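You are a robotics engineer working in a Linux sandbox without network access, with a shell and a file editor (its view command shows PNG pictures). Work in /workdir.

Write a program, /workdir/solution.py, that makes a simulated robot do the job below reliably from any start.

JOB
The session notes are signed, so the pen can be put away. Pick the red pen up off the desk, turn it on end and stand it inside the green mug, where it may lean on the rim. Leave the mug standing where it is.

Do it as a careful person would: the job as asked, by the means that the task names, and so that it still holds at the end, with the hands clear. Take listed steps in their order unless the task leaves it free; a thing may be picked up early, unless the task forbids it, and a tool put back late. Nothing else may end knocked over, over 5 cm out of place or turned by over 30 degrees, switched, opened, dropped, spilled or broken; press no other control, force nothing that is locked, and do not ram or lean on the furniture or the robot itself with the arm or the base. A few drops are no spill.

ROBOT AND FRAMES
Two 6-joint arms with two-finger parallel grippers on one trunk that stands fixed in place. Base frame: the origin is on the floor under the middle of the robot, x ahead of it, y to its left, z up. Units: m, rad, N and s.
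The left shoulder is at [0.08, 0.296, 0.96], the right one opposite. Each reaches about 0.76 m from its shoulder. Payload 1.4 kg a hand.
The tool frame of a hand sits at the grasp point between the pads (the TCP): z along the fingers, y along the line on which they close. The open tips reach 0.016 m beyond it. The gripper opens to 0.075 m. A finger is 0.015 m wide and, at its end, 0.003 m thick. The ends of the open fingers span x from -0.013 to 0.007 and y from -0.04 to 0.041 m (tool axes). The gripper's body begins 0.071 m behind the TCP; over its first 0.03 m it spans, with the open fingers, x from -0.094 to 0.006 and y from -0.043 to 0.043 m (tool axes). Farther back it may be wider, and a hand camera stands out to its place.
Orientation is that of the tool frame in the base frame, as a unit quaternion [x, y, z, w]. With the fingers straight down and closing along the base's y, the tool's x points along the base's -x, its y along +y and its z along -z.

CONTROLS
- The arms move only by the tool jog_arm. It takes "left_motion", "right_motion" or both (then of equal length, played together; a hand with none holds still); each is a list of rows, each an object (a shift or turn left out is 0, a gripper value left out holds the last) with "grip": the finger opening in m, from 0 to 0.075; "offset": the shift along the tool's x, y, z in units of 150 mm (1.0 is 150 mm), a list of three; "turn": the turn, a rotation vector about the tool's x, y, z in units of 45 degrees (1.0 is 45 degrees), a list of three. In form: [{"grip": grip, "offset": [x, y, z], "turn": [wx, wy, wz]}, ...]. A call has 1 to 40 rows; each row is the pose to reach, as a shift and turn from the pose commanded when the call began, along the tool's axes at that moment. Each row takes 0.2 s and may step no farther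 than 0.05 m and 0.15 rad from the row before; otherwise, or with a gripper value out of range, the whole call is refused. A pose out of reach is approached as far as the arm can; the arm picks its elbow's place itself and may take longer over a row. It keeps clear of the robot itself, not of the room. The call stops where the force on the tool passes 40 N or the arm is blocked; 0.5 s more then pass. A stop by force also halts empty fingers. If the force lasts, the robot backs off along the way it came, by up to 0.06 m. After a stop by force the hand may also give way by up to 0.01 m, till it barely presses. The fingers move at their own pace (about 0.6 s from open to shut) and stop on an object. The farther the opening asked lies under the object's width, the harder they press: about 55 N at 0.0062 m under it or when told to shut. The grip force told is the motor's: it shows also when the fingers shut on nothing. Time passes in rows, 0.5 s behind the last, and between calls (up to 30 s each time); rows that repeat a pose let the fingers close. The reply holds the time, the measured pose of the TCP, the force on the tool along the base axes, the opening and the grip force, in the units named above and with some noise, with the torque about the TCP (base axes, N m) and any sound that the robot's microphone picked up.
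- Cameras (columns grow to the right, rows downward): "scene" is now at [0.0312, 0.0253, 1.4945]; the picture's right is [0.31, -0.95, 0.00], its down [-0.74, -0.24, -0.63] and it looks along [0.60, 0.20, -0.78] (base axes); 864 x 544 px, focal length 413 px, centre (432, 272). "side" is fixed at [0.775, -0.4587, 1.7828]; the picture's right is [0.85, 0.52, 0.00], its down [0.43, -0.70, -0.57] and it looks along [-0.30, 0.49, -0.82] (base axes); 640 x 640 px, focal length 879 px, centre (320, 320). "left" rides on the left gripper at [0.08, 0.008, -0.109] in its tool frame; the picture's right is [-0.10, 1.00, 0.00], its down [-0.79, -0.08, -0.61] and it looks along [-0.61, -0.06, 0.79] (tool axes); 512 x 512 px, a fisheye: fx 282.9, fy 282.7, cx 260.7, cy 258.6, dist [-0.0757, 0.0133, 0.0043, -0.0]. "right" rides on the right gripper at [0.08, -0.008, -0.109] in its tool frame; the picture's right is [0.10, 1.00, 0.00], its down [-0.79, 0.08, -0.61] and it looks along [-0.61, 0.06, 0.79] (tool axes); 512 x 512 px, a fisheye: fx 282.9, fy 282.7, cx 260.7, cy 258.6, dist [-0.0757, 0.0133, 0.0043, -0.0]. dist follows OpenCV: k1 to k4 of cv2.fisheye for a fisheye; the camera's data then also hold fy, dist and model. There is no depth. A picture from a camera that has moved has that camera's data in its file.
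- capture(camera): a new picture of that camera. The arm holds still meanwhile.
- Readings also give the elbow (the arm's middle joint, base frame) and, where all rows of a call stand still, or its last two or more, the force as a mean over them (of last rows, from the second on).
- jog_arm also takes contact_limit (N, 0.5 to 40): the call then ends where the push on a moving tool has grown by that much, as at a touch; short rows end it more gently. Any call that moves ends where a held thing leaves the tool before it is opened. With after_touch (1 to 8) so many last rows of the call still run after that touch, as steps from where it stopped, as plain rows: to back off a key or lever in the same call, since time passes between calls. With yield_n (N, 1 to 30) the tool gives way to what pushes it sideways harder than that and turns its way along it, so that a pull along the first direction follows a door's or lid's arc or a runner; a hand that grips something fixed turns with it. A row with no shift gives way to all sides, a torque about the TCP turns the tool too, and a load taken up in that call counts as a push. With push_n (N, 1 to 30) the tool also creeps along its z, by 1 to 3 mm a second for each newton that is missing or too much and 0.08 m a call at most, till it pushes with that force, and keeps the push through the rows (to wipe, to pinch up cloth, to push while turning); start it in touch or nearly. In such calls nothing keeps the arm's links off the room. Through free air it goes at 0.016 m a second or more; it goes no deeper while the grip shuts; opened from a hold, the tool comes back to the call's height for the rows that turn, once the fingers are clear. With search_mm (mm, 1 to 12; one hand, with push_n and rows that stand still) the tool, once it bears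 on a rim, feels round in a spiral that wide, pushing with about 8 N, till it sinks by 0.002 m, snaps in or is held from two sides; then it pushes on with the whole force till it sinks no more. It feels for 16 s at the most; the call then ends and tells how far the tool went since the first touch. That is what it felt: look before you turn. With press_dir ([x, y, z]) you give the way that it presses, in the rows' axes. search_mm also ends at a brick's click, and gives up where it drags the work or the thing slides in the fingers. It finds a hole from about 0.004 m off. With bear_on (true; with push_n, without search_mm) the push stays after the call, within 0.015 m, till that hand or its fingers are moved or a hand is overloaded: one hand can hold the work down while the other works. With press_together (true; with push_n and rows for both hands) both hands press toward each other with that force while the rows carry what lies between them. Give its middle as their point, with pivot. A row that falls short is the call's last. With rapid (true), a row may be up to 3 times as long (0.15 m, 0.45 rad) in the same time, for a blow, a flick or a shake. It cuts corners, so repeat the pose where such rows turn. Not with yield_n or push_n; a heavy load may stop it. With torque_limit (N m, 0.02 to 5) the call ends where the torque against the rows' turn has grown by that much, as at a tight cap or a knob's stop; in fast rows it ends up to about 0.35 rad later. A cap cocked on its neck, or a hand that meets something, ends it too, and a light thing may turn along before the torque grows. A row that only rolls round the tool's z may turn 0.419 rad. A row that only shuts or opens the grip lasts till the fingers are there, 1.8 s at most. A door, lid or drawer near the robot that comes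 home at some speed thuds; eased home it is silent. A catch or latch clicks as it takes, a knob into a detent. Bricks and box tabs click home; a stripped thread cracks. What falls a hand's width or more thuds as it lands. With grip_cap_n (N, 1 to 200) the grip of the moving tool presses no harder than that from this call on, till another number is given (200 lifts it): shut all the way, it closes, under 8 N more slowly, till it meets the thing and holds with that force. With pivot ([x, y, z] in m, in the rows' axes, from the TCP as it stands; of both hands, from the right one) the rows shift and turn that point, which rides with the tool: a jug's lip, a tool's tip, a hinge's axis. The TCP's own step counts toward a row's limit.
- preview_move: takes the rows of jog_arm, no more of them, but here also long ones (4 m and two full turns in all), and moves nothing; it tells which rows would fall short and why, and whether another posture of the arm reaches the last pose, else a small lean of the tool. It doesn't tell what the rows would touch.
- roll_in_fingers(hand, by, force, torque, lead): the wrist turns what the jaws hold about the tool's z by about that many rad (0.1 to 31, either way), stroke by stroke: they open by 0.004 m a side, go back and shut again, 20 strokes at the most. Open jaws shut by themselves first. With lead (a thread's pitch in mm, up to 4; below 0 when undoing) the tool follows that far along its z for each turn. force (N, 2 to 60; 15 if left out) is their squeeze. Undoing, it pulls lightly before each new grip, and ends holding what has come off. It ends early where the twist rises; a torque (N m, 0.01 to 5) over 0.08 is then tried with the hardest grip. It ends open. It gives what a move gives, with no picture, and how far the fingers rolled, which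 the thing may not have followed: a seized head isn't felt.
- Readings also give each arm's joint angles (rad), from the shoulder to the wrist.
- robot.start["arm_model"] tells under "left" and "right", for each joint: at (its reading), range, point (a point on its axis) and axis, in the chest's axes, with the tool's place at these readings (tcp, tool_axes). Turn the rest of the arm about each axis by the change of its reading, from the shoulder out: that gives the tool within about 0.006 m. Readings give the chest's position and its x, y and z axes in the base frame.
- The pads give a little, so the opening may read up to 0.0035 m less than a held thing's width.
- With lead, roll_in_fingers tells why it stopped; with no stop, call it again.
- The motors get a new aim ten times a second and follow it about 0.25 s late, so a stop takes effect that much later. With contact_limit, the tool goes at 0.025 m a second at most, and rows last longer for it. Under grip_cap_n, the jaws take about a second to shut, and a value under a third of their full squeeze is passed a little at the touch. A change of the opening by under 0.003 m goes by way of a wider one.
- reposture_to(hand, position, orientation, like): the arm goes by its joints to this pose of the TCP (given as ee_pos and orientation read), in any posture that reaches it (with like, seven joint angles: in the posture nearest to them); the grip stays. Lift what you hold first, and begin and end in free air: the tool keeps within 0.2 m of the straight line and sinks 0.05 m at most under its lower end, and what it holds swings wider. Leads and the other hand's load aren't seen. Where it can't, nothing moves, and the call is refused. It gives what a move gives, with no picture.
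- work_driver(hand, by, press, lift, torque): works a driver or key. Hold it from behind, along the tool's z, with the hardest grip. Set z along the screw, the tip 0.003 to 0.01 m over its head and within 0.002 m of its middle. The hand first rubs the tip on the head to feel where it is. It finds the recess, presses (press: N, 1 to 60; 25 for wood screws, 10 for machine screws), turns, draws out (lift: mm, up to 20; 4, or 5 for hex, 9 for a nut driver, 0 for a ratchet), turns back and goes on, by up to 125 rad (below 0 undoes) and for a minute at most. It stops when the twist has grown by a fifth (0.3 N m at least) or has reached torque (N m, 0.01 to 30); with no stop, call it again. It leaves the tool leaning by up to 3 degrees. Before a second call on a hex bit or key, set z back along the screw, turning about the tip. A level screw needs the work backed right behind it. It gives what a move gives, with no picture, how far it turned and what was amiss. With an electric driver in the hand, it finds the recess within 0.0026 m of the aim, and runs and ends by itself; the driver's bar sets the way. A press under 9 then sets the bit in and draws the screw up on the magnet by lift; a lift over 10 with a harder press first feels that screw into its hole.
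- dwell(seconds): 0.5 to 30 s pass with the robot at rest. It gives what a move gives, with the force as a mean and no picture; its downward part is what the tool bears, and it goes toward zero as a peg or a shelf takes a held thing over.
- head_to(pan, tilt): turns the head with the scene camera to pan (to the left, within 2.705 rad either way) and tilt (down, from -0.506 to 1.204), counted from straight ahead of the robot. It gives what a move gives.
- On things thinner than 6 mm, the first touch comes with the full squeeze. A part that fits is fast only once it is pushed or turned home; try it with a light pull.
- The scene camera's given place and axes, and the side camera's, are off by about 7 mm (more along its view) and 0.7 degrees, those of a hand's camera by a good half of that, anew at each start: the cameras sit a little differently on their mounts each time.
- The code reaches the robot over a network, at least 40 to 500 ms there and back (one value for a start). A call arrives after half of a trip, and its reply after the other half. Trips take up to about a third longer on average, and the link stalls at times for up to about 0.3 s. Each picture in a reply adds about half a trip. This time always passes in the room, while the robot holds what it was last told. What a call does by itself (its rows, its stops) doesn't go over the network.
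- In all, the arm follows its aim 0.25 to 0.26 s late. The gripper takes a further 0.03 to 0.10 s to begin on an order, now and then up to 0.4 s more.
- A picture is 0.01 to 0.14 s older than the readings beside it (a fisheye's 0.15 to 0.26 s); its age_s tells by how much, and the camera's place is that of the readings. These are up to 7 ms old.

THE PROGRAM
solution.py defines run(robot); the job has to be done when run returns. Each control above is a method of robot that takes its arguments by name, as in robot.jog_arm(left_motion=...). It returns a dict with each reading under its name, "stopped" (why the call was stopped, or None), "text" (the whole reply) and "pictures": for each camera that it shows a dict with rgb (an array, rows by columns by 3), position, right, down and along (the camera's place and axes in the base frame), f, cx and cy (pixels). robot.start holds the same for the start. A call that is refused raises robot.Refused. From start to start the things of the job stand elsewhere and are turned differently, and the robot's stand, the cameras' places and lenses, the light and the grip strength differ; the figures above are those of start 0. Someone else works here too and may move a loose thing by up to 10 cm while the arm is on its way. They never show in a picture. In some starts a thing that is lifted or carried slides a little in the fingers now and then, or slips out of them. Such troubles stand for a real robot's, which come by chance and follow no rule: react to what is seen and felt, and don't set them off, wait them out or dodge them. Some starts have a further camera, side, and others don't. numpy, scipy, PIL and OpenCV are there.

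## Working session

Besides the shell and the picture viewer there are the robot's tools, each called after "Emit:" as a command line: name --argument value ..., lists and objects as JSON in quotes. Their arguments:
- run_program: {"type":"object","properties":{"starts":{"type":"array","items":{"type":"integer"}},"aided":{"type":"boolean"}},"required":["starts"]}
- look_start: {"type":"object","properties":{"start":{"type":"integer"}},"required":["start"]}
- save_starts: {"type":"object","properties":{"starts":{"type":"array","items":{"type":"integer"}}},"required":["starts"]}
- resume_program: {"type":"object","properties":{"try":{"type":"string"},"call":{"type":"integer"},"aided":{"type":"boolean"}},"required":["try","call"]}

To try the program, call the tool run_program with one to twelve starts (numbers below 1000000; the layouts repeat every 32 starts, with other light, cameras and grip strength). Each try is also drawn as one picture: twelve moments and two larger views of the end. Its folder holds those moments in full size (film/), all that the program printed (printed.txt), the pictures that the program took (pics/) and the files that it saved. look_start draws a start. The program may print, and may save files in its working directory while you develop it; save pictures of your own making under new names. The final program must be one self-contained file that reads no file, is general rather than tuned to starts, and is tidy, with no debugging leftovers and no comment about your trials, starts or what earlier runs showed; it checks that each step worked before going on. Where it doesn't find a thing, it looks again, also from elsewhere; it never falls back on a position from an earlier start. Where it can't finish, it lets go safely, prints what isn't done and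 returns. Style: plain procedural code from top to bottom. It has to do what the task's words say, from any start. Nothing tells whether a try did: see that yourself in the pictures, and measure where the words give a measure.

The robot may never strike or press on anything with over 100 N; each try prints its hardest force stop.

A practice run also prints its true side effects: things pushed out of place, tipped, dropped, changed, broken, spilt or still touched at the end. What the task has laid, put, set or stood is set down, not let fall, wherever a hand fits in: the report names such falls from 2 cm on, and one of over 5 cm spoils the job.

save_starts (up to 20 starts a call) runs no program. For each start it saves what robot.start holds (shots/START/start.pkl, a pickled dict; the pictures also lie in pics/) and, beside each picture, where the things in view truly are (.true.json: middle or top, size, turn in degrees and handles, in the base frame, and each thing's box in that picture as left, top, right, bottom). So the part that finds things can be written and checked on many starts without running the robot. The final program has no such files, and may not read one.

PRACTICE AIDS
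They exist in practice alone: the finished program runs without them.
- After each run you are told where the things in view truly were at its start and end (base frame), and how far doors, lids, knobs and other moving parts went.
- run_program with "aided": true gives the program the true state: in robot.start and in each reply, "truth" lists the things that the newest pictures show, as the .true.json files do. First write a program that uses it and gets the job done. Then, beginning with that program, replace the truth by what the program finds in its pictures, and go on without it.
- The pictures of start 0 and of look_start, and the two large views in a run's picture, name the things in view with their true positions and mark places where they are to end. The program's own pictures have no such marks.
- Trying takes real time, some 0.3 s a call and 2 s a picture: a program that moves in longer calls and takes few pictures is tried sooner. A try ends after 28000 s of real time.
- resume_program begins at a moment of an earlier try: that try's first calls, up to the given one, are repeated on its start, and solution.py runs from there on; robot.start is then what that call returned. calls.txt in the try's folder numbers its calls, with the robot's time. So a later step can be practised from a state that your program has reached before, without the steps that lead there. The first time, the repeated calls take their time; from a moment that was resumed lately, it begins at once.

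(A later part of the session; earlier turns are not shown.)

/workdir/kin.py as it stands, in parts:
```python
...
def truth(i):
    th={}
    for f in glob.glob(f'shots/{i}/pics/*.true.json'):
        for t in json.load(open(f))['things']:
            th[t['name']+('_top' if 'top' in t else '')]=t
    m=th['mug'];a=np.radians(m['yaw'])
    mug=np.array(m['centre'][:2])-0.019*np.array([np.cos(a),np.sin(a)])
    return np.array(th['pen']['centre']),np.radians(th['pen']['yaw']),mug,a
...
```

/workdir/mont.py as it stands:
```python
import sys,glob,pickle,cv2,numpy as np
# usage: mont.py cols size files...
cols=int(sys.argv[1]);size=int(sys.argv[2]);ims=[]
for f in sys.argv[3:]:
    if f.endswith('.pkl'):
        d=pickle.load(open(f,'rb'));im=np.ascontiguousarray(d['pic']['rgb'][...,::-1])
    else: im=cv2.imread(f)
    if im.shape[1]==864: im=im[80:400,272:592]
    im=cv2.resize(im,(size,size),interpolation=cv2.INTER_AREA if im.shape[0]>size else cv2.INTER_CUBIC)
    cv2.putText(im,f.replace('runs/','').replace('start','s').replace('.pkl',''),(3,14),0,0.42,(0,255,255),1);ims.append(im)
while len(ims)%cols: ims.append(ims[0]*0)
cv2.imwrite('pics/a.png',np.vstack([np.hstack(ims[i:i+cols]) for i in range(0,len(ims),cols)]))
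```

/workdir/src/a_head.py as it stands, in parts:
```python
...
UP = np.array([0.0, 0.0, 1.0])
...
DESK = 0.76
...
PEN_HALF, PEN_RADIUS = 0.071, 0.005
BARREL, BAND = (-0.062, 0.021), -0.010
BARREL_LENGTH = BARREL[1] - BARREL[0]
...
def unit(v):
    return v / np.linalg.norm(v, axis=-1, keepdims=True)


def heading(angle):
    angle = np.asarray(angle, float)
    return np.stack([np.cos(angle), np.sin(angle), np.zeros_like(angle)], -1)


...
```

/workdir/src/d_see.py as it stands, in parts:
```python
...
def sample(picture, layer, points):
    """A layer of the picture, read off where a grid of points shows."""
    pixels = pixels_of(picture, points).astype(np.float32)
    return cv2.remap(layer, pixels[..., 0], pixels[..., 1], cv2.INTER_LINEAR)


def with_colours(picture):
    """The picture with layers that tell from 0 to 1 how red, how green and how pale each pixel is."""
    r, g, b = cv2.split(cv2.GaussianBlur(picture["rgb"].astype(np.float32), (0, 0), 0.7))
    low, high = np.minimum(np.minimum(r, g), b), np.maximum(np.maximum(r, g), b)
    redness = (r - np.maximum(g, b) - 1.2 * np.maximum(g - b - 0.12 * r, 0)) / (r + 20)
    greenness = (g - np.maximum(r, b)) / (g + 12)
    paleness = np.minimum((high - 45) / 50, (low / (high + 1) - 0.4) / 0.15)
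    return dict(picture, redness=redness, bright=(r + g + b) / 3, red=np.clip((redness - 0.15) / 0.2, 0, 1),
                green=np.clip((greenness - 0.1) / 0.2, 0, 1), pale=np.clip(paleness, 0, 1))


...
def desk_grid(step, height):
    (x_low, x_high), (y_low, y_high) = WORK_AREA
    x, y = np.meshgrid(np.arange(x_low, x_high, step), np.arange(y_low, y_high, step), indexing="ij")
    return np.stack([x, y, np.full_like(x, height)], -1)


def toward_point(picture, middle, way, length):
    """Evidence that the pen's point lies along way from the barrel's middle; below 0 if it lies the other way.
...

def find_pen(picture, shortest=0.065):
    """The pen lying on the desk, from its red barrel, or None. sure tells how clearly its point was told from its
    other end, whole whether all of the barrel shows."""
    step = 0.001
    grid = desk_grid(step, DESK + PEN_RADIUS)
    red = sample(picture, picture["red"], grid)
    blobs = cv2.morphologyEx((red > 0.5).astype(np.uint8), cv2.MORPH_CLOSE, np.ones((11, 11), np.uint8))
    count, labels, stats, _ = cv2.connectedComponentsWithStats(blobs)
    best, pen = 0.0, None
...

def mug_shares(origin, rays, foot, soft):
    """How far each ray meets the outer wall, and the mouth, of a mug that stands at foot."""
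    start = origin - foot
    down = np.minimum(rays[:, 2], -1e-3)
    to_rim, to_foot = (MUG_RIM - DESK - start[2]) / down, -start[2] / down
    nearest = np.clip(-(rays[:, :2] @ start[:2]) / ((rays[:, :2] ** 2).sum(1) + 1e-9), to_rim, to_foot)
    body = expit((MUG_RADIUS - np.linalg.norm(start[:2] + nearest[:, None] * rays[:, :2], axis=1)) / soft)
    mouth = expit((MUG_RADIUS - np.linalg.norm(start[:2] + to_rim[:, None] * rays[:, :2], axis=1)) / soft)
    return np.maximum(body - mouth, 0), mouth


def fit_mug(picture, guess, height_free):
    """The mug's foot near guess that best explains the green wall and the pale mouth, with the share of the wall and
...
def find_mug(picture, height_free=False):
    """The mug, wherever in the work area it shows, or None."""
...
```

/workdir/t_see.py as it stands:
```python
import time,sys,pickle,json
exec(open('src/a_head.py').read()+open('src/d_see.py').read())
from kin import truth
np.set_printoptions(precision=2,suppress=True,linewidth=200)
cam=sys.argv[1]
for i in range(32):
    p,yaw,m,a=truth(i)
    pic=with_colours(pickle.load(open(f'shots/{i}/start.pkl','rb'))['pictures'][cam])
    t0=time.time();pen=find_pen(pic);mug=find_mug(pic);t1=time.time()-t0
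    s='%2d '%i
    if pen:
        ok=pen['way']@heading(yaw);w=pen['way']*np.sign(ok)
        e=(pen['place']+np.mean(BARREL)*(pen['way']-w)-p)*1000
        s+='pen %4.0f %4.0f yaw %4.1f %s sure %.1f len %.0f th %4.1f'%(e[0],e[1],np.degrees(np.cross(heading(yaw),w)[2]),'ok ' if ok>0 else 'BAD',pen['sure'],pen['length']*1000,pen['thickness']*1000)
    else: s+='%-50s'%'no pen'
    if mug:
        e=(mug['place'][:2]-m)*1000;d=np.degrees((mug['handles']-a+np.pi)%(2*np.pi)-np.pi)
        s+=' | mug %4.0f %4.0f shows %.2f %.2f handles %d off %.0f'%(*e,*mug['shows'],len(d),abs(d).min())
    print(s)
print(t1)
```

View /workdir/pics/a.png

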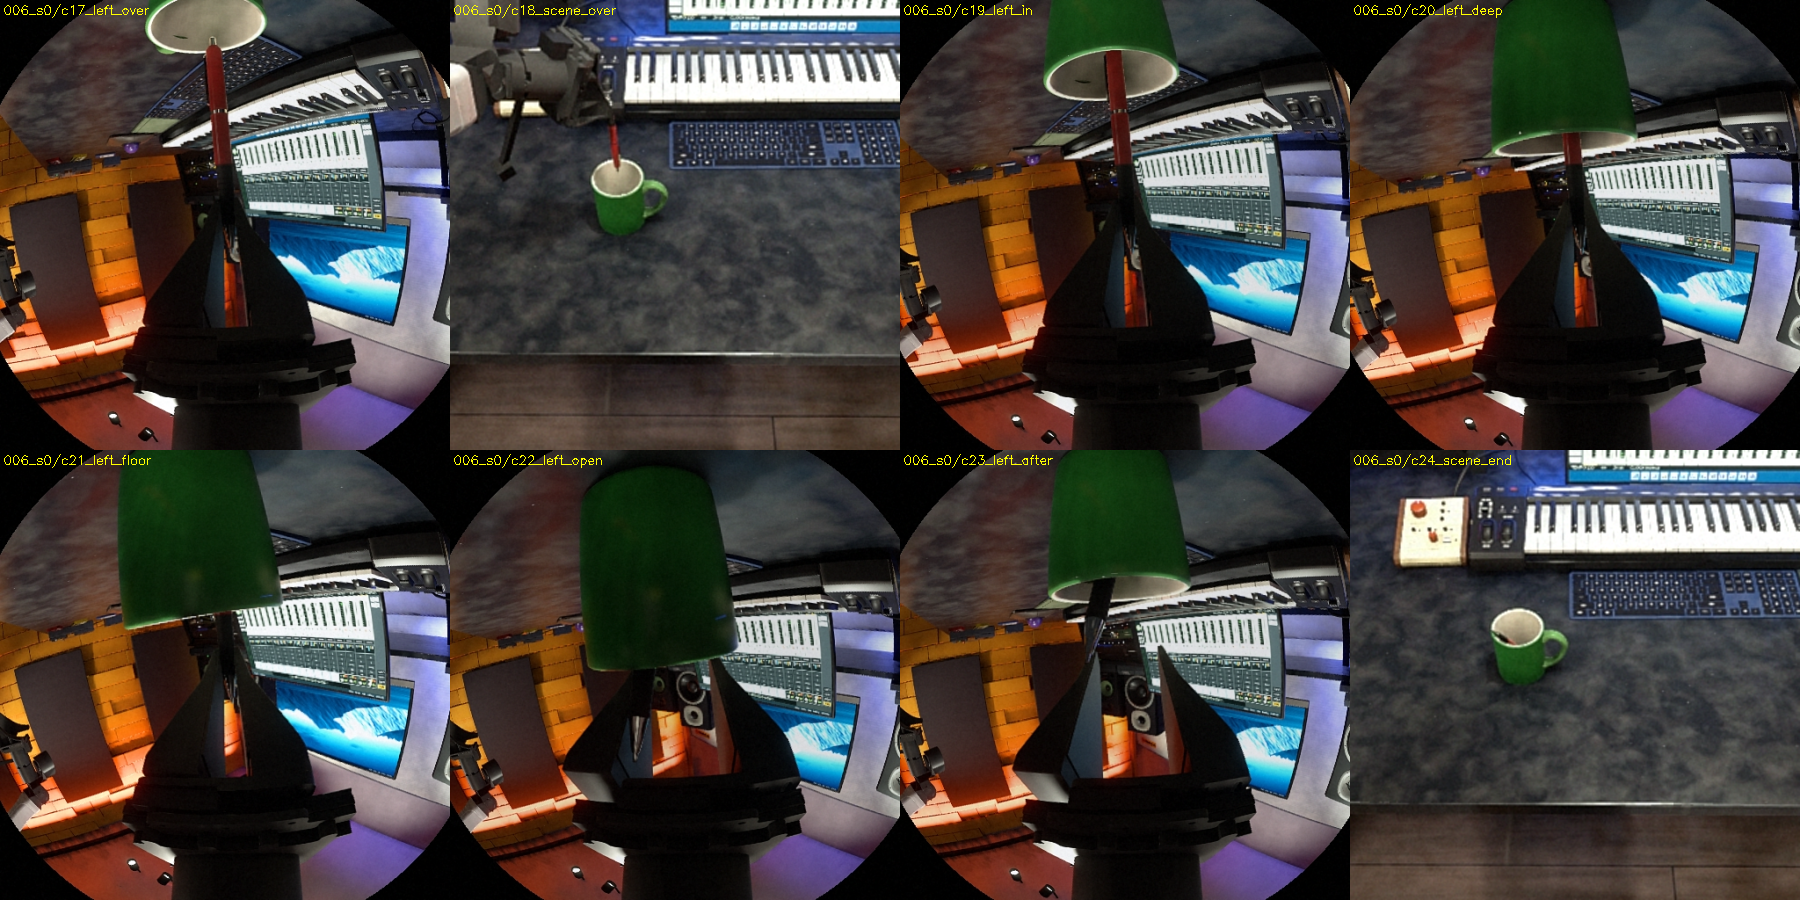

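```bash
cd /workdir && cat > t_hand.py <<'EOF'
import time,sys,pickle,glob
exec(open('src/a_head.py').read()+open('src/d_see.py').read())
np.set_printoptions(precision=1,suppress=True,linewidth=200)
for f in sys.argv[1:]:
    d=pickle.load(open(f,'rb'));pic=with_colours(d['pic']);T=d['truth']
    s='%-44s'%f[5:-4]
    if d['tag'] in('survey','look','mid','low','touch','end'):
        pen=find_pen(pic,0.03)
        if pen and 'pen' in T:
            w=heading(np.radians(T['pen']['yaw']));e=(pen['place']-T['pen']['centre'])*1000
            s+='pen along %4.0f across %4.0f yaw %4.1f dot %2.0f sure %.1f len %.0f th %4.1f'%(e@w,e@np.cross(UP,w),np.degrees(np.cross(w,pen['way'])[2]),w@pen['way'],pen['sure'],pen['length']*1000,pen['thickness']*1000)
        else: s+='no pen' if not pen else 'pen?'
    free=d['tag'] in('pre','over','in','deep','floor','after')
    mug=find_mug(pic,free)
    if 'mug' in T:
        a=np.radians(T['mug']['yaw']);c=np.array(T['mug']['centre'])-0.019*heading(a);c[2]=DESK
        if mug: s+=' | mug %s shows %s area %s h%d'%((mug['place']-c)*1000,np.array(mug['shows'])*100,np.array(mug['areas'])*1e4,len(mug['handles']))
        else: s+=' | no mug'
        if free:
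            foot,sh,ar=fit_mug(pic,c,True);s+=' | local %s %s %s'%((foot-c)*1000,np.array(sh)*100,np.array(ar)*1e4)
    print(s)
EOF
timeout 500 python t_hand.py runs/006_start0/c*.pkl runs/006_start1/c*.pkl runs/005_start1/c*.pkl
```

```text
006_start0/c01_scene_survey                 pen along   -4 across    3 yaw -1.7 dot  1 sure 0.9 len 84 th 15.7 | mug [ 0.  -3.9  0. ] shows [94.7 99.5] area [47.9 36.5] h1
006_start0/c02_left_look                    pen along   -3 across   -4 yaw  1.3 dot  1 sure 3.0 len 85 th 10.8 | mug [10.4 -3.9  0. ] shows [96.1 97.9] area [28.9 36.9] h1
006_start0/c03_left_mid                     pen along   -5 across   -2 yaw  1.2 dot  1 sure 3.9 len 88 th 10.7 | mug [11.8 -6.1  0. ] shows [99.1 95.5] area [36.7 11.5] h3
006_start0/c04_left_low                     pen along   -5 across   -1 yaw  1.2 dot  1 sure 4.5 len 87 th 11.0 | mug [10.2 -4.5  0. ] shows [98.6  0. ] area [32.5  0. ] h14
006_start0/c05_left_touch                   pen along   -7 across   -0 yaw  1.1 dot  1 sure 5.2 len 89 th 11.1 | mug [ 9.2 -5.  -0. ] shows [98.3  0. ] area [21.6  0. ] h1
006_start0/c06_left_lift                     | mug [11.1 -4.6  0. ] shows [98.7  0. ] area [32.3  0. ] h14
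006_start0/c07_left_pre                      | mug [ 2.8 -1.9  8.9] shows [96.7 99.1] area [62.1 25.8] h1 | local [ 2.9 -1.9  8.8] [96.8 99.1] [54.8 22.8]
006_start0/c08_left_over                     | no mug | local [-4.4 -3.1  9.1] [74.3 99. ] [ 1.6 32.2]
006_start0/c09_scene_over                    | mug [-3.8 -5.2  3.6] shows [94.3 99.5] area [49.5 37.8] h2 | local [-3.7 -5.2  3.5] [94.3 99.5] [49.3 37.6]
006_start0/c10_scene_survey                 pen along   -3 across    0 yaw -0.2 dot  1 sure 1.8 len 85 th 16.6 | mug [ 0.  -3.8  0. ] shows [94.8 99.5] area [48.4 36.9] h1
006_start0/c11_left_look                    pen along   -2 across   -4 yaw  1.6 dot  1 sure 3.2 len 85 th 10.4 | mug [ 8.1 -5.7  0. ] shows [93.6 94.4] area [23.3 41.5] h1
006_start0/c12_left_mid                     pen along   -4 across   -3 yaw  1.3 dot  1 sure 3.9 len 86 th 10.8 | mug [ 8.4 -7.7  0. ] shows [97.8 97.9] area [31.2 29.3] h7
006_start0/c13_left_low                     pen along   -5 across   -2 yaw  1.3 dot  1 sure 4.4 len 87 th 11.0 | mug [ 11.  -10.8   0. ] shows [99.4 94.1] area [35.   8.2] h2
006_start0/c14_left_touch                   pen along   -6 across   -1 yaw  1.0 dot  1 sure 4.9 len 86 th 10.9 | mug [ 6.7 -6.8  0. ] shows [98.8  0. ] area [39.8  0. ] h1
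006_start0/c15_left_lift                     | mug [ 16.6 -13.4   0. ] shows [99.7 64.6] area [40.2  1.3] h3
006_start0/c16_left_pre                      | mug [-3.3 -2.4  8.4] shows [96.3 83.6] area [33.2 23.2] h11 | local [-3.1 -2.6  8.2] [96.4 83.5] [30.9 21.6]
006_start0/c17_left_over                     | no mug | local [-4.9 -2.9  9. ] [76.8 98.8] [ 1.9 32.2]
006_start0/c18_scene_over                    | mug [-3.4 -5.1  3. ] shows [94.7 99.3] area [48.3 35.9] h2 | local [-3.8 -5.2  3.5] [94.6 99.3] [49.3 36.7]
006_start0/c19_left_in                       | mug [-6.1 -0.2  8.2] shows [96.3 70.2] area [35.2 22.1] h1 | local [-6.1 -0.3  8.2] [96.3 70.1] [31.7 19.9]
006_start0/c20_left_deep                     | mug [-9.4  6.4  8.9] shows [98.1 55.9] area [131.3  15.7] h9 | local [-6.4 -0.9  7.6] [97.6 60.9] [64.7  6.2]
006_start0/c21_left_floor                    | mug [-6.6 -1.1  3.7] shows [97.6  0.2] area [75.3  0.1] h1 | local [-6.4 -1.3  3.8] [97.7  0. ] [68.2  0. ]
006_start0/c22_left_open                     | mug [ -2.7 -11.4   0. ] shows [84.  0.] area [116.3   0. ] h1
006_start0/c23_left_after                    | mug [ 6.8 -9.3  7.4] shows [97.8 57.8] area [114.1  17.7] h3 | local [-4.8 -0.7 10.1] [97.7 56.7] [63.7  9.2]
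006_start0/c24_scene_end                    no pen | mug [ 0.6 -4.2  0. ] shows [95.  96.3] area [49. 37.] h2
006_start1/c01_scene_survey                 pen along  -21 across   20 yaw  1.9 dot  1 sure 1.4 len 81 th 13.2 | mug [17.8 16.8  0. ] shows [95.4 99.2] area [52.1 39.3] h2
006_start1/c02_right_look                   pen along   10 across  -10 yaw -2.7 dot  1 sure 1.6 len 76 th 12.1 | mug [-14.9 -13.8   0. ] shows [97.1 86.3] area [13.  19.9] h16
006_start1/c03_right_mid                    pen along   14 across   -6 yaw -2.6 dot  1 sure 1.1 len 72 th 11.6 | mug [-21.7 -20.2  -0. ] shows [94.6 77.6] area [24.7  6.8] h16
006_start1/c04_right_low                    pen along  170 across -169 yaw -47.9 dot -1 sure 0.1 len 80 th 15.1 | mug [-14.5 -17.2  -0. ] shows [96.5  0. ] area [12.9  0. ] h16
006_start1/c05_right_touch                  pen along   92 across  -72 yaw 12.1 dot  1 sure 0.6 len 59 th 16.0 | mug [-15.  -18.7   0. ] shows [95.8  0. ] area [11.8  0. ] h17
006_start1/c06_right_lift                    | no mug
006_start1/c07_scene_survey                 pen along  -21 across   16 yaw -1.7 dot  1 sure 0.7 len 85 th 15.7 | mug [17.7 16.8  0. ] shows [95.4 99.2] area [52.1 39.4] h2
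006_start1/c08_right_look                   pen along   15 across  -10 yaw -2.8 dot  1 sure 1.2 len 75 th 12.2 | no mug
006_start1/c09_right_mid                    pen along   16 across   -5 yaw -3.1 dot  1 sure 1.1 len 72 th 11.6 | no mug
006_start1/c10_right_low                    pen along   19 across   -3 yaw -2.9 dot  1 sure 0.7 len 69 th 11.1 | no mug
006_start1/c11_right_touch                  pen along  -15 across    2 yaw  6.6 dot -1 sure 0.1 len 71 th 15.0 | no mug
006_start1/c12_right_lift                    | no mug
006_start1/c13_right_pre                     | no mug | local [  7.1 -13.3   1.4] [20.8 75.9] [15.9 43.8]
006_start1/c14_right_over                    | no mug | local [11.3 37.6 10.8] [ 0.  93.6] [ 0.6 60.3]
006_start1/c15_scene_over                    | mug [12.9 18.6  5.7] shows [94.2 99.2] area [53.5 40.5] h1 | local [12.9 18.6  5.7] [94.2 99.2] [53.1 40.2]
006_start1/c16_right_in                      | no mug | local [ 8.3 37.6  9.2] [ 0.  86.5] [ 0.3 63.3]
006_start1/c17_right_deep                    | no mug | local [  8.7 -10.1   0.2] [29.  82.6] [ 8.9 49.4]
006_start1/c18_right_floor                   | no mug | local [ 10.  -11.9  -2.2] [26.  86.6] [11.5 46.3]
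006_start1/c19_right_open                    | no mug
006_start1/c20_right_after                   | no mug | local [  9.6 -11.2   0.9] [63.5 90.7] [ 9.7 50.6]
006_start1/c21_scene_end                    no pen | mug [17.6 16.6  0. ] shows [95.4 96.9] area [52.1 39.4] h2
005_start1/c01_scene_survey                 pen along  -21 across   20 yaw  1.9 dot  1 sure 1.4 len 81 th 13.2 | mug [17.8 16.8  0. ] shows [95.4 99.2] area [52.1 39.3] h2
005_start1/c02_right_look                   pen along   11 across  -11 yaw -2.7 dot  1 sure 1.0 len 75 th 12.2 | mug [-16.  -13.7  -0. ] shows [97.  85.5] area [12.9 19. ] h16
005_start1/c03_right_mid                    pen along   13 across   -5 yaw -2.6 dot  1 sure 1.1 len 73 th 11.8 | mug [-20.  -20.1  -0. ] shows [94.3 73.8] area [28.   4.5] h16
005_start1/c04_right_low                    pen along   13 across   -2 yaw -2.2 dot  1 sure 0.7 len 70 th 11.6 | mug [-14.4 -17.2  -0. ] shows [96.7  0. ] area [11.  0.] h16
005_start1/c05_right_touch                  pen along  138 across  -58 yaw 49.2 dot  1 sure 1.0 len 58 th 12.9 | mug [-13.8 -18.6  -0. ] shows [96.  0.] area [13.5  0. ] h1
005_start1/c06_right_lift                    | no mug
005_start1/c07_right_pre                     | no mug | local [  7.4 -13.7   1.3] [16.5 76.6] [16.1 42.9]
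005_start1/c08_right_over                    | no mug | local [12.1 36.5 11. ] [ 0.  94.1] [ 0.7 59.9]
005_start1/c09_scene_over                    | mug [12.7 18.6  6. ] shows [94.5 99.2] area [53.6 40.5] h1 | local [12.7 18.6  6. ] [94.5 99.2] [53.2 40.2]
005_start1/c10_right_in                      | no mug | local [ 9.5 36.9  9.4] [ 0.  87.1] [ 0.3 63.5]
005_start1/c11_right_deep                    | no mug | local [-14.1  25.7  18.5] [ 0.  77.9] [ 0.  73.9]
005_start1/c12_right_floor                   | no mug | local [  9.  -11.1  -0.5] [28.4 84.1] [ 9.1 48.7]
005_start1/c13_right_open                    | no mug
005_start1/c14_right_after                   | no mug | local [  9.5 -10.9   4.9] [62.1 92. ] [ 7.7 53.6]
005_start1/c15_scene_end                    no pen | mug [17.9 16.6  0. ] shows [95.6 96.2] area [52.1 39.3] h2
```

```bash
cd /workdir && python mont.py 4 450 runs/006_start1/c0[2-5]*.pkl runs/005_start1/c0[2-5]*.pkl runs/006_start1/c0[89]*.pkl runs/006_start1/c1[01]*.pkl; head -3 runs/006_start1/log.txt
```

```text
{'hand': 'right', 'end': -1, 'slant': 62, 'cant': 0, 'skew': 0, 'hold': 0.043}
look err [-0.5 -2.9  3.1] aim [ 0.  3. -3.] F [0.8, 0.0, 1.1] w 0.0336 None
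mid err [1.3 0.8 0.2] aim [-1.  2. -3.] F [-5.7, -0.2, 1.1] w 0.0336 None
```

View /workdir/pics/a.png

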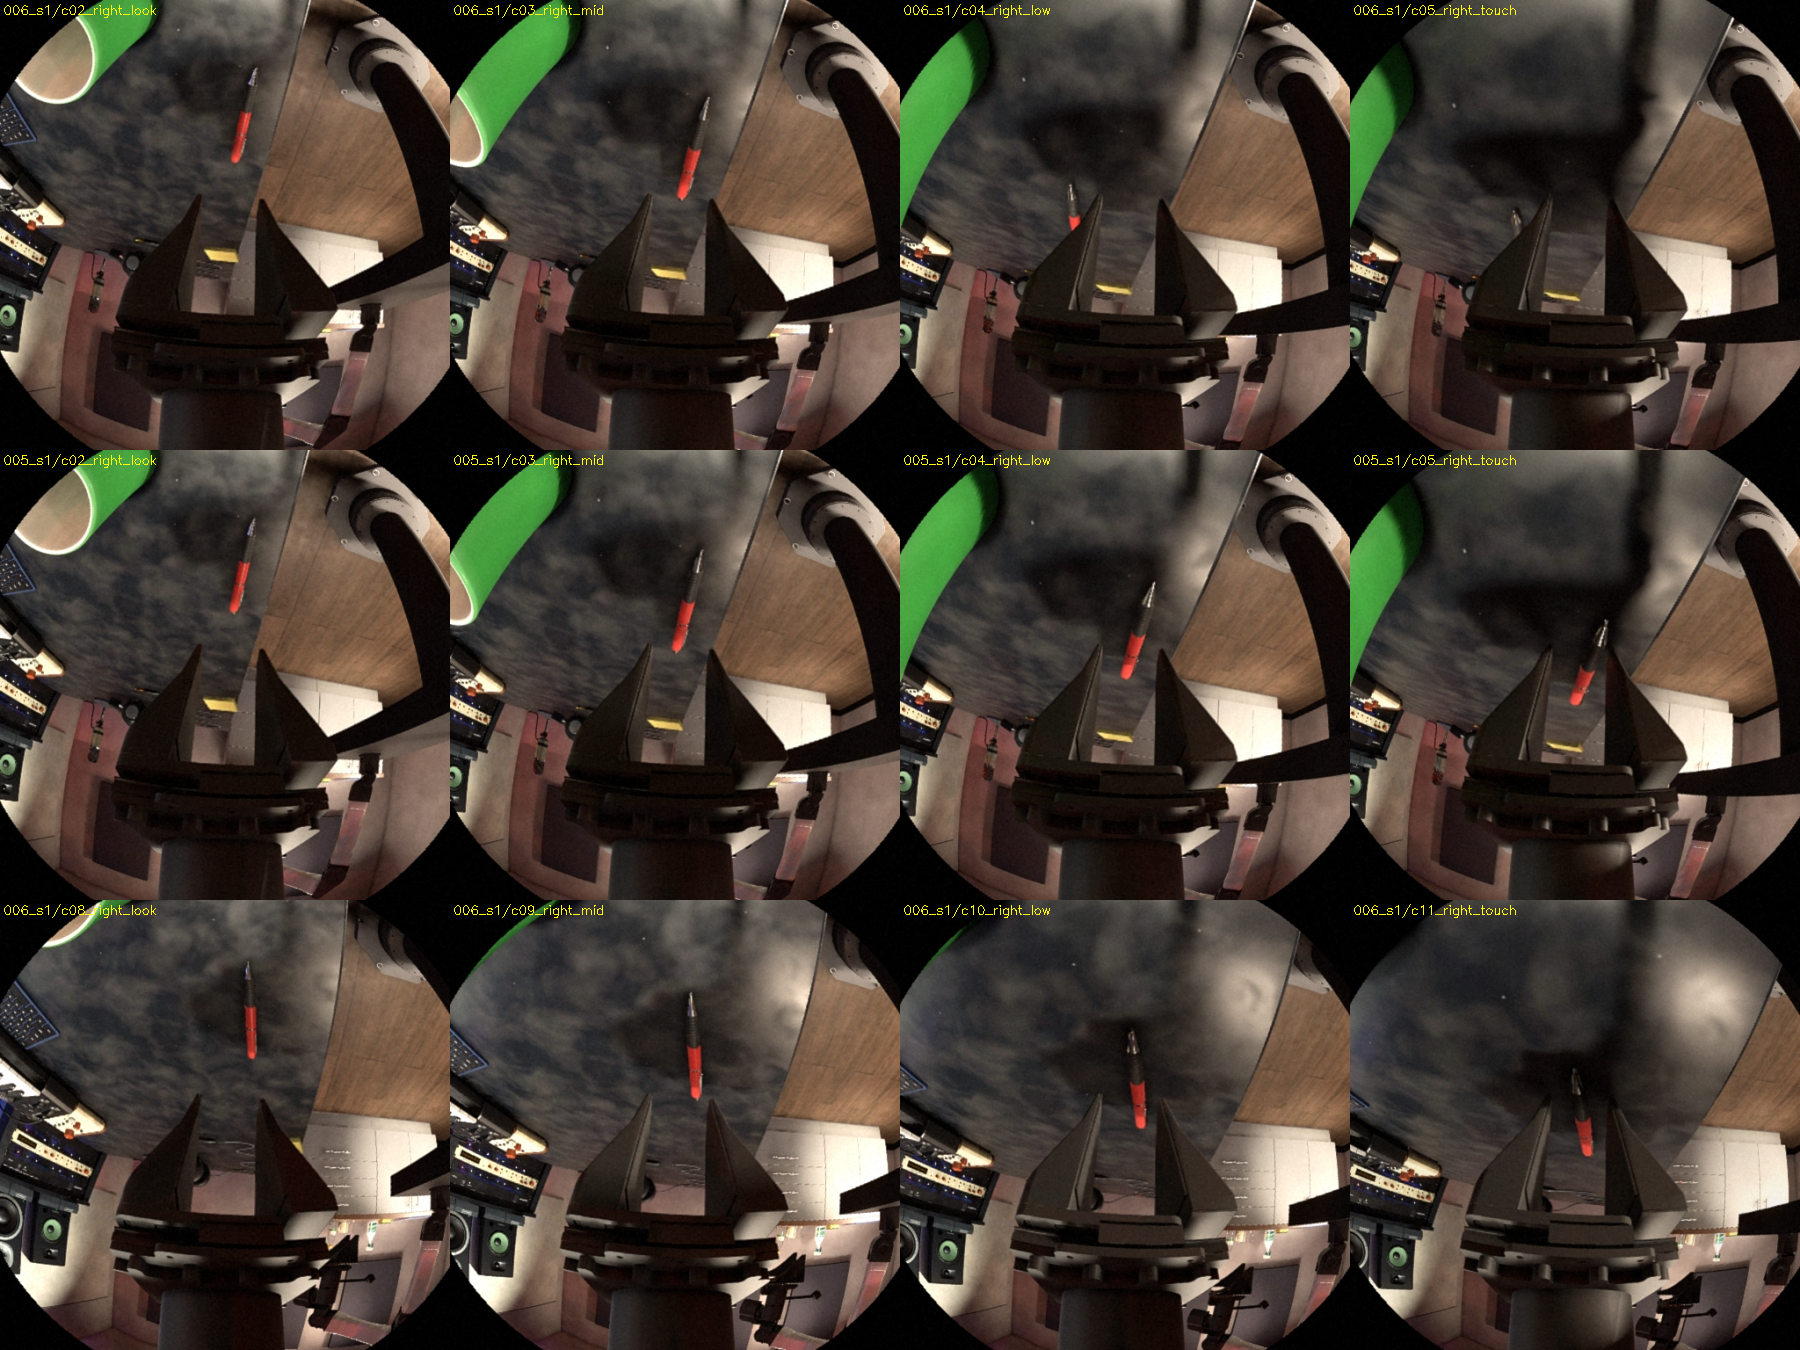

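```bash
cd /workdir && cat > t_col.py <<'EOF'
import time,sys,pickle,glob
exec(open('src/a_head.py').read()+open('src/d_see.py').read())
from kin import truth
np.set_printoptions(precision=2,suppress=True,linewidth=200)
for i in range(32):
    p,yaw,m,a=truth(i);S=pickle.load(open(f'shots/{i}/start.pkl','rb'))['pictures'];s='%2d'%i
    for cam in('scene','side','left','right'):
        if cam not in S: s+=' | %-26s'%'';continue
        pic=with_colours(S[cam]);grid=desk_grid(0.001,DESK+PEN_RADIUS);R=cv2.GaussianBlur(sample(pic,pic['redness'],grid),(0,0),1)
        w=heading(yaw);c=p+np.mean(BARREL)*w
        near=(abs((grid-c)@w)<0.03)&(abs((grid-c)@np.cross(UP,w))<0.035)
        al=np.round(((grid-c)@w)[near]*200).astype(int);v=R[near]
        pk=[v[al==k].max() for k in range(-5,6)]
        far=np.linalg.norm(grid-c,axis=-1)>0.09
        s+=' | pen %5.2f %5.2f else %.2f %.2f'%(np.median(pk),min(pk),np.percentile(R[far],99),np.sort(R[far])[-200])
    print(s)
EOF
timeout 500 python t_col.py
```

```text
 0 | pen  0.54  0.48 else 0.23 0.37 | pen  0.58  0.56 else 0.13 0.23 | pen  0.64  0.59 else 0.23 0.32 | pen  0.09  0.07 else 0.19 0.26
 1 | pen  0.31  0.25 else 0.32 0.34 | pen  0.67  0.66 else 0.21 0.27 | pen  0.08  0.06 else 0.18 0.28 | pen  0.18  0.14 else 0.22 0.25
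 2 | pen  0.54  0.54 else 0.35 0.41 | pen  0.61  0.53 else 0.15 0.18 | pen  0.53  0.04 else 0.24 0.46 | pen  0.29  0.09 else 0.18 0.22
 3 | pen  0.54  0.49 else 0.20 0.30 | pen  0.60  0.39 else 0.18 0.20 | pen  0.58  0.52 else 0.19 0.27 | pen  0.52  0.50 else 0.19 0.25
 4 | pen  0.51  0.44 else 0.40 0.43 | pen  0.56  0.52 else 0.12 0.29 | pen  0.56  0.51 else 0.23 0.49 | pen  0.51  0.50 else 0.14 0.18
 5 | pen  0.59  0.57 else 0.20 0.34 | pen  0.60  0.51 else 0.16 0.18 | pen  0.66  0.63 else 0.26 0.35 | pen  0.62  0.22 else 0.19 0.26
 6 | pen  0.51  0.48 else 0.31 0.39 | pen  0.67  0.59 else 0.19 0.21 | pen  0.13  0.07 else 0.27 0.44 | pen  0.49  0.45 else 0.22 0.27
 7 | pen  0.56  0.54 else 0.18 0.20 | pen  0.64  0.56 else 0.17 0.20 | pen  0.60  0.53 else 0.17 0.21 | pen  0.51  0.39 else 0.21 0.29
 8 | pen  0.57  0.55 else 0.17 0.22 | pen  0.59  0.56 else 0.35 0.43 | pen  0.38  0.09 else 0.20 0.26 | pen  0.64  0.53 else 0.21 0.27
 9 | pen  0.59  0.55 else 0.28 0.39 | pen  0.52  0.51 else 0.13 0.20 | pen  0.55  0.47 else 0.29 0.36 | pen  0.58  0.36 else 0.17 0.27
10 | pen  0.60  0.59 else 0.23 0.26 | pen  0.66  0.57 else 0.16 0.23 | pen  0.62  0.52 else 0.31 0.36 | pen  0.62  0.61 else 0.20 0.25
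11 | pen  0.61  0.58 else 0.30 0.43 | pen  0.54  0.51 else 0.18 0.24 | pen  0.54  0.04 else 0.22 0.30 | pen  0.51  0.11 else 0.16 0.18
12 | pen  0.61  0.60 else 0.19 0.21 | pen  0.65  0.59 else 0.19 0.21 | pen  0.35  0.12 else 0.15 0.18 | pen  0.08  0.07 else 0.20 0.27
13 | pen  0.57  0.49 else 0.17 0.25 | pen  0.59  0.56 else 0.45 0.51 | pen  0.43  0.13 else 0.18 0.26 | pen  0.58  0.57 else 0.19 0.27
14 | pen  0.48  0.38 else 0.17 0.27 | pen  0.57  0.56 else 0.18 0.20 | pen  0.51  0.15 else 0.29 0.40 | pen -0.06 -0.11 else 0.17 0.30
15 | pen  0.55  0.49 else 0.38 0.40 | pen  0.53  0.43 else 0.15 0.22 | pen  0.54  0.52 else 0.30 0.55 | pen  0.46  0.17 else 0.20 0.32
16 | pen  0.56  0.51 else 0.15 0.31 | pen  0.51  0.50 else 0.16 0.35 | pen  0.56  0.45 else 0.18 0.23 | pen  0.59  0.14 else 0.24 0.33
17 | pen  0.56  0.55 else 0.16 0.25 | pen  0.59  0.55 else 0.16 0.18 | pen  0.60  0.53 else 0.14 0.30 | pen  0.55  0.43 else 0.17 0.21
18 | pen  0.57  0.55 else 0.21 0.36 | pen  0.62  0.59 else 0.15 0.23 | pen  0.62  0.59 else 0.21 0.27 | pen  0.05  0.04 else 0.18 0.24
19 | pen  0.56  0.54 else 0.26 0.37 | pen  0.61  0.57 else 0.16 0.17 | pen  0.61  0.47 else 0.27 0.46 | pen  0.16  0.09 else 0.19 0.28
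20 | pen  0.59  0.52 else 0.20 0.33 | pen  0.64  0.61 else 0.30 0.41 | pen  0.59  0.20 else 0.26 0.34 | pen  0.56  0.23 else 0.21 0.30
21 | pen  0.55  0.50 else 0.38 0.40 | pen  0.64  0.61 else 0.15 0.16 | pen  0.54  0.49 else 0.27 0.32 | pen  0.53  0.05 else 0.19 0.24
22 | pen  0.57  0.47 else 0.35 0.40 | pen  0.59  0.57 else 0.11 0.14 | pen  0.56  0.09 else 0.25 0.40 | pen  0.61  0.46 else 0.17 0.20
23 | pen  0.61  0.57 else 0.22 0.35 | pen  0.64  0.61 else 0.27 0.34 | pen  0.65  0.61 else 0.26 0.31 | pen  0.59  0.14 else 0.25 0.32
24 | pen  0.57  0.54 else 0.38 0.43 | pen  0.59  0.57 else 0.17 0.26 | pen  0.60  0.02 else 0.20 0.43 | pen  0.13  0.13 else 0.16 0.21
25 | pen  0.59  0.56 else 0.40 0.43 | pen  0.66  0.58 else 0.28 0.48 | pen  0.62  0.22 else 0.33 0.43 | pen  0.54  0.04 else 0.13 0.17
26 | pen  0.59  0.57 else 0.38 0.42 | pen  0.52  0.35 else 0.15 0.17 | pen  0.62  0.57 else 0.26 0.46 | pen  0.58  0.07 else 0.20 0.28
27 | pen  0.51  0.43 else 0.33 0.44 | pen  0.63  0.36 else 0.20 0.29 | pen  0.40  0.14 else 0.29 0.51 | pen  0.62  0.59 else 0.24 0.35
28 | pen  0.58  0.52 else 0.21 0.34 | pen  0.52  0.45 else 0.16 0.20 | pen  0.58  0.35 else 0.29 0.35 | pen -0.05 -0.10 else 0.25 0.59
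29 | pen  0.56  0.47 else 0.17 0.27 | pen  0.59  0.43 else 0.22 0.29 | pen -0.06 -0.10 else 0.19 0.29 | pen  0.09  0.07 else 0.17 0.24
30 | pen  0.46  0.41 else 0.31 0.39 | pen  0.67  0.65 else 0.30 0.39 | pen  0.59  0.52 else 0.24 0.28 | pen  0.14  0.09 else 0.21 0.27
31 | pen  0.55  0.55 else 0.37 0.44 | pen  0.53  0.40 else 0.35 0.39 | pen  0.58  0.56 else 0.21 0.25 | pen  0.25  0.17 else 0.20 0.29
```

```bash
cd /workdir && python - <<'EOF'
s=open('src/d_see.py').read()
s=s.replace('red=np.clip((redness - 0.15) / 0.2, 0, 1)','red=np.clip((redness - 0.25) / 0.15, 0, 1)')
old=s[s.index('def find_pen('):s.index('def mug_shares(')]
new='''def find_pen(picture, shortest=0.06):
    """The pen lying on the desk, from the red stroke of its barrel, or None. sure tells how clearly its point was told
    from its other end, whole whether all of the barrel shows."""
    grid = desk_grid(0.001, DESK + PEN_RADIUS)
    redness = np.maximum(sample(picture, picture["redness"], grid), 0)
    strokes = cv2.morphologyEx(redness, cv2.MORPH_TOPHAT, np.ones((27, 27), np.uint8))
    red = np.clip((strokes - 0.16) / 0.2, 0, 1)
    blobs = cv2.morphologyEx((red > 0.5).astype(np.uint8), cv2.MORPH_CLOSE, np.ones((11, 11), np.uint8))
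    count, labels, stats, _ = cv2.connectedComponentsWithStats(blobs)
    best, pen = 0.0, None
    for label in range(1, count):
        if not 150 < stats[label, cv2.CC_STAT_AREA] < 3000:
            continue
        blob = labels == label
        points, weights, deepest = grid[blob], red[blob], np.percentile(redness[blob], 80)
        centre = np.average(points, axis=0, weights=weights)
        spread, ways = np.linalg.eigh(np.cov((points - centre)[:, :2].T, aweights=weights))
        way = np.array([*ways[:, 1], 0.0])
        first, last = np.percentile((points - centre) @ way, [1, 99])
        sight = unit(centre - picture["position"])
        length = (last - first) / 0.98 - PEN_RADIUS * abs(sight @ way / sight[2])
        thickness = np.sqrt(12 * spread[0]) * abs(sight[2]) / np.hypot(sight[2], sight @ np.cross(UP, way))
        if not (deepest > 0.36 and shortest < length < 0.11 and 0.004 < thickness < 0.02):
            continue
        merit = deepest * np.exp(-((length - BARREL_LENGTH) / 0.04) ** 2)
        if merit > best:
            middle = centre + (first + last) / 2 * way
            evidence = toward_point(picture, middle, way, length)
            way = way if evidence >= 0 else -way
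            best, pen = merit, dict(place=middle - np.mean(BARREL) * way, way=way, sure=abs(evidence),
                                    whole=length > 0.07, length=length, thickness=thickness)
    return pen


'''
s=s.replace(old,new);open('src/d_see.py','w').write(s)
EOF
timeout 500 python t_hand.py runs/006_start0/c*{survey,look,mid,low,touch,end}.pkl runs/006_start1/c*{survey,look,mid,low,touch,end}.pkl runs/005_start1/c*{survey,look,mid,low,touch,end}.pkl | cut -c1-125; for c in scene side; do timeout 250 python t_see.py $c; done
```

```text
006_start0/c01_scene_survey                 pen along   -4 across    3 yaw -1.9 dot  1 sure 0.9 len 83 th 15.5 | mug [ 0.  -3
006_start0/c10_scene_survey                 pen along   -4 across    0 yaw -0.0 dot  1 sure 1.8 len 84 th 15.9 | mug [ 0.  -3
006_start0/c02_left_look                    pen along   -4 across   -4 yaw  1.3 dot  1 sure 3.0 len 85 th 10.7 | mug [10.4 -3
006_start0/c11_left_look                    pen along   -2 across   -4 yaw  1.7 dot  1 sure 3.2 len 85 th 10.4 | mug [ 8.1 -5
006_start0/c03_left_mid                     pen along   -4 across   -2 yaw  1.2 dot  1 sure 3.9 len 86 th 10.8 | mug [11.8 -6
006_start0/c12_left_mid                     pen along   -4 across   -3 yaw  1.4 dot  1 sure 3.8 len 86 th 10.8 | mug [ 8.4 -7
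006_start0/c04_left_low                     pen along   -5 across   -1 yaw  1.2 dot  1 sure 4.4 len 87 th 11.0 | mug [10.2 -4
006_start0/c13_left_low                     pen along   -5 across   -2 yaw  1.2 dot  1 sure 4.4 len 87 th 11.0 | mug [ 11.  -
006_start0/c05_left_touch                   pen along   -7 across   -0 yaw  1.1 dot  1 sure 5.2 len 89 th 11.2 | mug [ 9.2 -5
006_start0/c14_left_touch                   pen along   -6 across   -1 yaw  1.0 dot  1 sure 4.9 len 86 th 11.0 | mug [ 6.7 -6
006_start0/c24_scene_end                    no pen | mug [ 0.6 -4.2  0. ] shows [95.  96.2] area [49.  37.3] h2
006_start1/c01_scene_survey                 pen along  -22 across   22 yaw  4.2 dot  1 sure 1.3 len 76 th  9.7 | mug [17.8 16
006_start1/c07_scene_survey                 pen along  -21 across   17 yaw -1.5 dot  1 sure 0.8 len 84 th 13.4 | mug [17.7 16
006_start1/c02_right_look                   pen along   11 across  -10 yaw -2.7 dot  1 sure 1.5 len 75 th 11.4 | mug [-14.9 -
006_start1/c08_right_look                   pen along   15 across  -10 yaw -3.0 dot  1 sure 1.2 len 75 th 11.7 | no mug
006_start1/c03_right_mid                    pen along   14 across   -6 yaw -2.7 dot  1 sure 1.1 len 71 th 11.1 | mug [-21.7 -
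006_start1/c09_right_mid                    pen along   16 across   -5 yaw -3.1 dot  1 sure 1.2 len 71 th 11.3 | no mug
006_start1/c04_right_low                    no pen | mug [-14.5 -17.3  -0. ] shows [96.6  0. ] area [12.8  0. ] h16
006_start1/c10_right_low                    pen along   19 across   -3 yaw -3.0 dot  1 sure 0.7 len 68 th 10.6 | no mug
006_start1/c05_right_touch                  no pen | mug [-14.9 -18.7  -0. ] shows [95.9  0. ] area [11.8  0. ] h17
006_start1/c11_right_touch                  pen along   25 across   -2 yaw -4.5 dot  1 sure 0.7 len 67 th 11.5 | no mug
006_start1/c21_scene_end                    no pen | mug [17.6 16.6  0. ] shows [95.4 96.9] area [52.1 39.4] h2
005_start1/c01_scene_survey                 pen along  -22 across   22 yaw  4.2 dot  1 sure 1.3 len 76 th  9.7 | mug [17.8 16
005_start1/c02_right_look                   pen along   11 across  -11 yaw -2.9 dot  1 sure 1.0 len 74 th 11.6 | mug [-16.  -
005_start1/c03_right_mid                    pen along   13 across   -5 yaw -2.7 dot  1 sure 1.1 len 71 th 11.3 | mug [-20.  -
005_start1/c04_right_low                    pen along   14 across   -2 yaw -2.2 dot  1 sure 0.7 len 69 th 11.2 | mug [-14.4 -
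005_start1/c05_right_touch                  no pen | mug [-13.8 -18.7   0. ] shows [96.1  0. ] area [13.4  0. ] h1
005_start1/c15_scene_end                    no pen | mug [17.9 16.6  0. ] shows [95.6 96.2] area [52.1 39.3] h2
 0 pen   -0   -4 yaw -3.1 ok  sure 0.9 len 83 th 16.1 | mug    1   -4 shows 0.95 0.99 handles 6 off 58
 1 no pen                                             | mug   20   16 shows 0.95 0.99 handles 2 off 0
 2 pen    1   -4 yaw -2.4 ok  sure 0.7 len 83 th 14.6 | mug   -2   -4 shows 0.90 0.99 handles 2 off 145
 3 pen   -9   -7 yaw -2.7 ok  sure 0.6 len 84 th 12.9 | mug  -10   -8 shows 0.95 0.99 handles 2 off 5
 4 pen    3  -10 yaw -1.6 ok  sure 0.6 len 84 th 12.7 | mug    6  -13 shows 0.77 0.76 handles 7 off 4
 5 pen   -5    0 yaw  0.3 ok  sure 0.3 len 87 th 16.9
 6 pen    8    9 yaw -3.8 ok  sure 1.8 len 81 th 15.3 | mug    5    5 shows 0.88 0.94 handles 3 off 11
 7 pen    9    1 yaw -0.3 ok  sure 0.2 len 84 th 14.9 | mug    8    0 shows 0.94 0.94 handles 2 off 5
 8 pen    3    2 yaw  0.1 BAD sure 0.1 len 86 th 15.7
 9 pen    3  -12 yaw -0.1 ok  sure 0.3 len 84 th 15.8
10 pen    6   -0 yaw -1.1 ok  sure 0.4 len 84 th 15.6 | mug    3   -5 shows 0.90 1.00 handles 6 off 47
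11 pen   -5   -9 yaw -0.7 ok  sure 1.2 len 85 th 14.4 | mug   -3  -11 shows 0.85 0.93 handles 2 off 10
12 pen    1    4 yaw -0.2 ok  sure 0.7 len 84 th 14.7
13 pen   -4   11 yaw -3.4 ok  sure 0.2 len 79 th 14.2
14 pen    5    1 yaw -1.0 ok  sure 2.2 len 81 th 13.1 | mug   11   -4 shows 0.94 0.99 handles 4 off 71
15 pen    3   -8 yaw  0.6 ok  sure 1.5 len 82 th 12.6 | mug    4   -8 shows 0.91 0.83 handles 2 off 6
16 pen    3   -5 yaw  0.6 ok  sure 0.3 len 82 th 14.4 | mug    4   -3 shows 0.90 1.00 handles 1 off 1
17 pen    2   17 yaw  1.0 BAD sure 0.1 len 85 th 14.3 | mug    6   15 shows 0.96 0.99 handles 3 off 7
18 pen   11  -10 yaw  0.4 ok  sure 0.7 len 85 th 14.8
19 pen    7   -6 yaw  0.1 ok  sure 1.8 len 84 th 15.1 | mug   12   -6 shows 0.93 0.99 handles 7 off 6
20 pen   13   -5 yaw -0.6 ok  sure 0.8 len 88 th 17.3
21 pen    0    4 yaw -2.7 ok  sure 0.9 len 79 th 14.1 | mug   -3    7 shows 0.95 0.82 handles 1 off 2
22 pen   11   -1 yaw -1.6 ok  sure 3.0 len 85 th 13.7 | mug   18    0 shows 0.96 0.99 handles 3 off 5
23 pen    9   11 yaw  0.8 ok  sure 1.0 len 86 th 15.3
24 pen   -4    0 yaw -0.2 ok  sure 0.0 len 84 th 14.9 | mug   -1   -3 shows 0.93 0.99 handles 5 off 4
25 pen    6    2 yaw -0.4 ok  sure 0.6 len 85 th 15.6 | mug    4    2 shows 0.94 0.99 handles 1 off 4
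26 pen   -3    1 yaw  0.1 ok  sure 0.0 len 83 th 16.0
27 pen    3   -5 yaw -1.2 ok  sure 2.2 len 84 th 13.4 | mug    7   -1 shows 0.95 0.96 handles 3 off 82
28 pen    8    3 yaw -0.2 ok  sure 1.5 len 86 th 15.2
29 pen   19  -11 yaw -3.0 ok  sure 0.1 len 79 th 14.5
30 pen   18    2 yaw -1.1 ok  sure 0.7 len 85 th 15.5 | mug   21    5 shows 0.96 0.99 handles 4 off 3
31 pen    2    9 yaw -0.3 ok  sure 0.8 len 86 th 13.8 | mug    0    8 shows 0.77 0.81 handles 4 off 1
0.0906834602355957
 0 pen   -0    3 yaw -0.1 ok  sure 2.2 len 82 th 11.4 | mug    0    3 shows 0.89 0.99 handles 1 off 2
 1 pen    1   -4 yaw  0.1 ok  sure 3.0 len 80 th 12.1 | mug   -3   -6 shows 0.94 0.98 handles 1 off 0
 2 pen   -6    1 yaw  0.2 ok  sure 3.8 len 81 th 11.4 | mug   -6    1 shows 0.87 0.86 handles 1 off 5
 3 pen    5  -10 yaw  1.8 ok  sure 5.4 len 84 th 10.9 | mug    3  -11 shows 0.89 0.81 handles 1 off 5
 4 pen   -7    1 yaw  1.4 ok  sure 2.7 len 77 th 10.7 | mug   -4   -1 shows 0.90 0.99 handles 2 off 4
 5 pen   -2    1 yaw -1.0 ok  sure 2.6 len 83 th 13.1 | mug    1   -1 shows 0.86 0.99 handles 1 off 3
 6 pen   -9    0 yaw  1.4 ok  sure 2.6 len 79 th 11.2 | mug  -12   -4 shows 0.93 0.75 handles 1 off 56
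 7 pen  -21    5 yaw -1.9 ok  sure 1.2 len 83 th 12.1 | mug  -19   -1 shows 0.93 0.83 handles 3 off 5
 8 pen   -3   -2 yaw -0.6 ok  sure 2.0 len 81 th 12.9 | mug   -8  -11 shows 0.95 0.99 handles 9 off 7
 9 pen   -9    5 yaw -0.6 ok  sure 3.9 len 83 th 11.1 | mug   -5    3 shows 0.90 0.65 handles 2 off 7
10 pen   -4    0 yaw -0.6 ok  sure 2.1 len 81 th 12.5 | mug   -2    0 shows 0.87 0.89 handles 1 off 2
11 pen   -4    3 yaw -2.0 ok  sure 4.4 len 82 th 11.2 | mug   -4    2 shows 0.91 0.77 handles 2 off 5
12 pen   -9   -8 yaw -1.3 ok  sure 2.3 len 85 th 11.8 | mug   -9   -9 shows 0.95 0.92 handles 1 off 4
13 pen    3  -15 yaw  0.4 ok  sure 0.4 len 86 th  9.1 | mug   -0  -19 shows 0.96 0.99 handles 2 off 1
14 pen   -8  -11 yaw -1.0 ok  sure 0.7 len 82 th 13.3 | mug   -9  -14 shows 0.93 0.93 handles 3 off 4
15 pen    4   -2 yaw -1.0 ok  sure 3.4 len 81 th 10.7 | mug    4   -3 shows 0.87 0.88 handles 2 off 6
16 pen   -9    1 yaw -1.0 ok  sure 2.4 len 82 th 11.1 | mug   -9   -2 shows 0.94 0.99 handles 2 off 1
17 pen   -2    8 yaw -0.7 ok  sure 2.7 len 80 th  9.9 | mug   -3    6 shows 0.83 0.93 handles 2 off 7
18 pen   -8   -3 yaw -0.2 ok  sure 1.4 len 79 th 11.4 | mug   -6   -1 shows 0.93 0.94 handles 2 off 5
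19 pen   -2   -6 yaw -1.1 ok  sure 2.3 len 82 th 11.5 | mug   -1   -6 shows 0.78 0.81 handles 2 off 6
20 pen    7   -1 yaw  0.1 ok  sure 2.7 len 78 th 12.4 | mug    7   -3 shows 0.94 0.93 handles 1 off 0
21 pen   -2    1 yaw  0.6 ok  sure 3.9 len 81 th 11.5 | mug   -6    3 shows 0.83 0.65 handles 1 off 2
22 pen  -12    1 yaw -0.1 ok  sure 2.9 len 85 th  9.6 | mug   -8    4 shows 0.83 0.80 handles 2 off 5
23 pen   -1   -1 yaw -1.2 ok  sure 2.0 len 80 th 11.7 | mug   -5   -1 shows 0.93 0.96 handles 5 off 5
24 pen    5    0 yaw  0.6 ok  sure 1.3 len 80 th 12.5 | mug    8   -2 shows 0.95 0.94 handles 2 off 4
25 pen   -9    4 yaw  0.7 ok  sure 2.7 len 81 th 12.6 | mug   -8   -1 shows 0.96 0.99 handles 2 off 4
26 pen    2    1 yaw -1.0 ok  sure 2.0 len 82 th 11.5 | mug    3    1 shows 0.92 0.83 handles 2 off 5
27 no pen                                             | mug   -1   -4 shows 0.94 0.88 handles 1 off 8
28 pen   -7   -3 yaw -0.7 ok  sure 1.9 len 86 th 11.4 | mug   -2   -3 shows 0.79 0.98 handles 2 off 4
29 pen  -20   -6 yaw -0.3 ok  sure 0.5 len 87 th 13.2 | mug  -21   -8 shows 0.95 0.96 handles 1 off 6
30 pen    0    9 yaw  0.6 ok  sure 2.7 len 81 th 12.0 | mug   -1    7 shows 0.90 0.84 handles 2 off 3
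31 pen   17    6 yaw  1.2 BAD sure 0.5 len 82 th 13.8 | mug   16    6 shows 0.96 0.99 handles 1 off 1
0.15655994415283203
```

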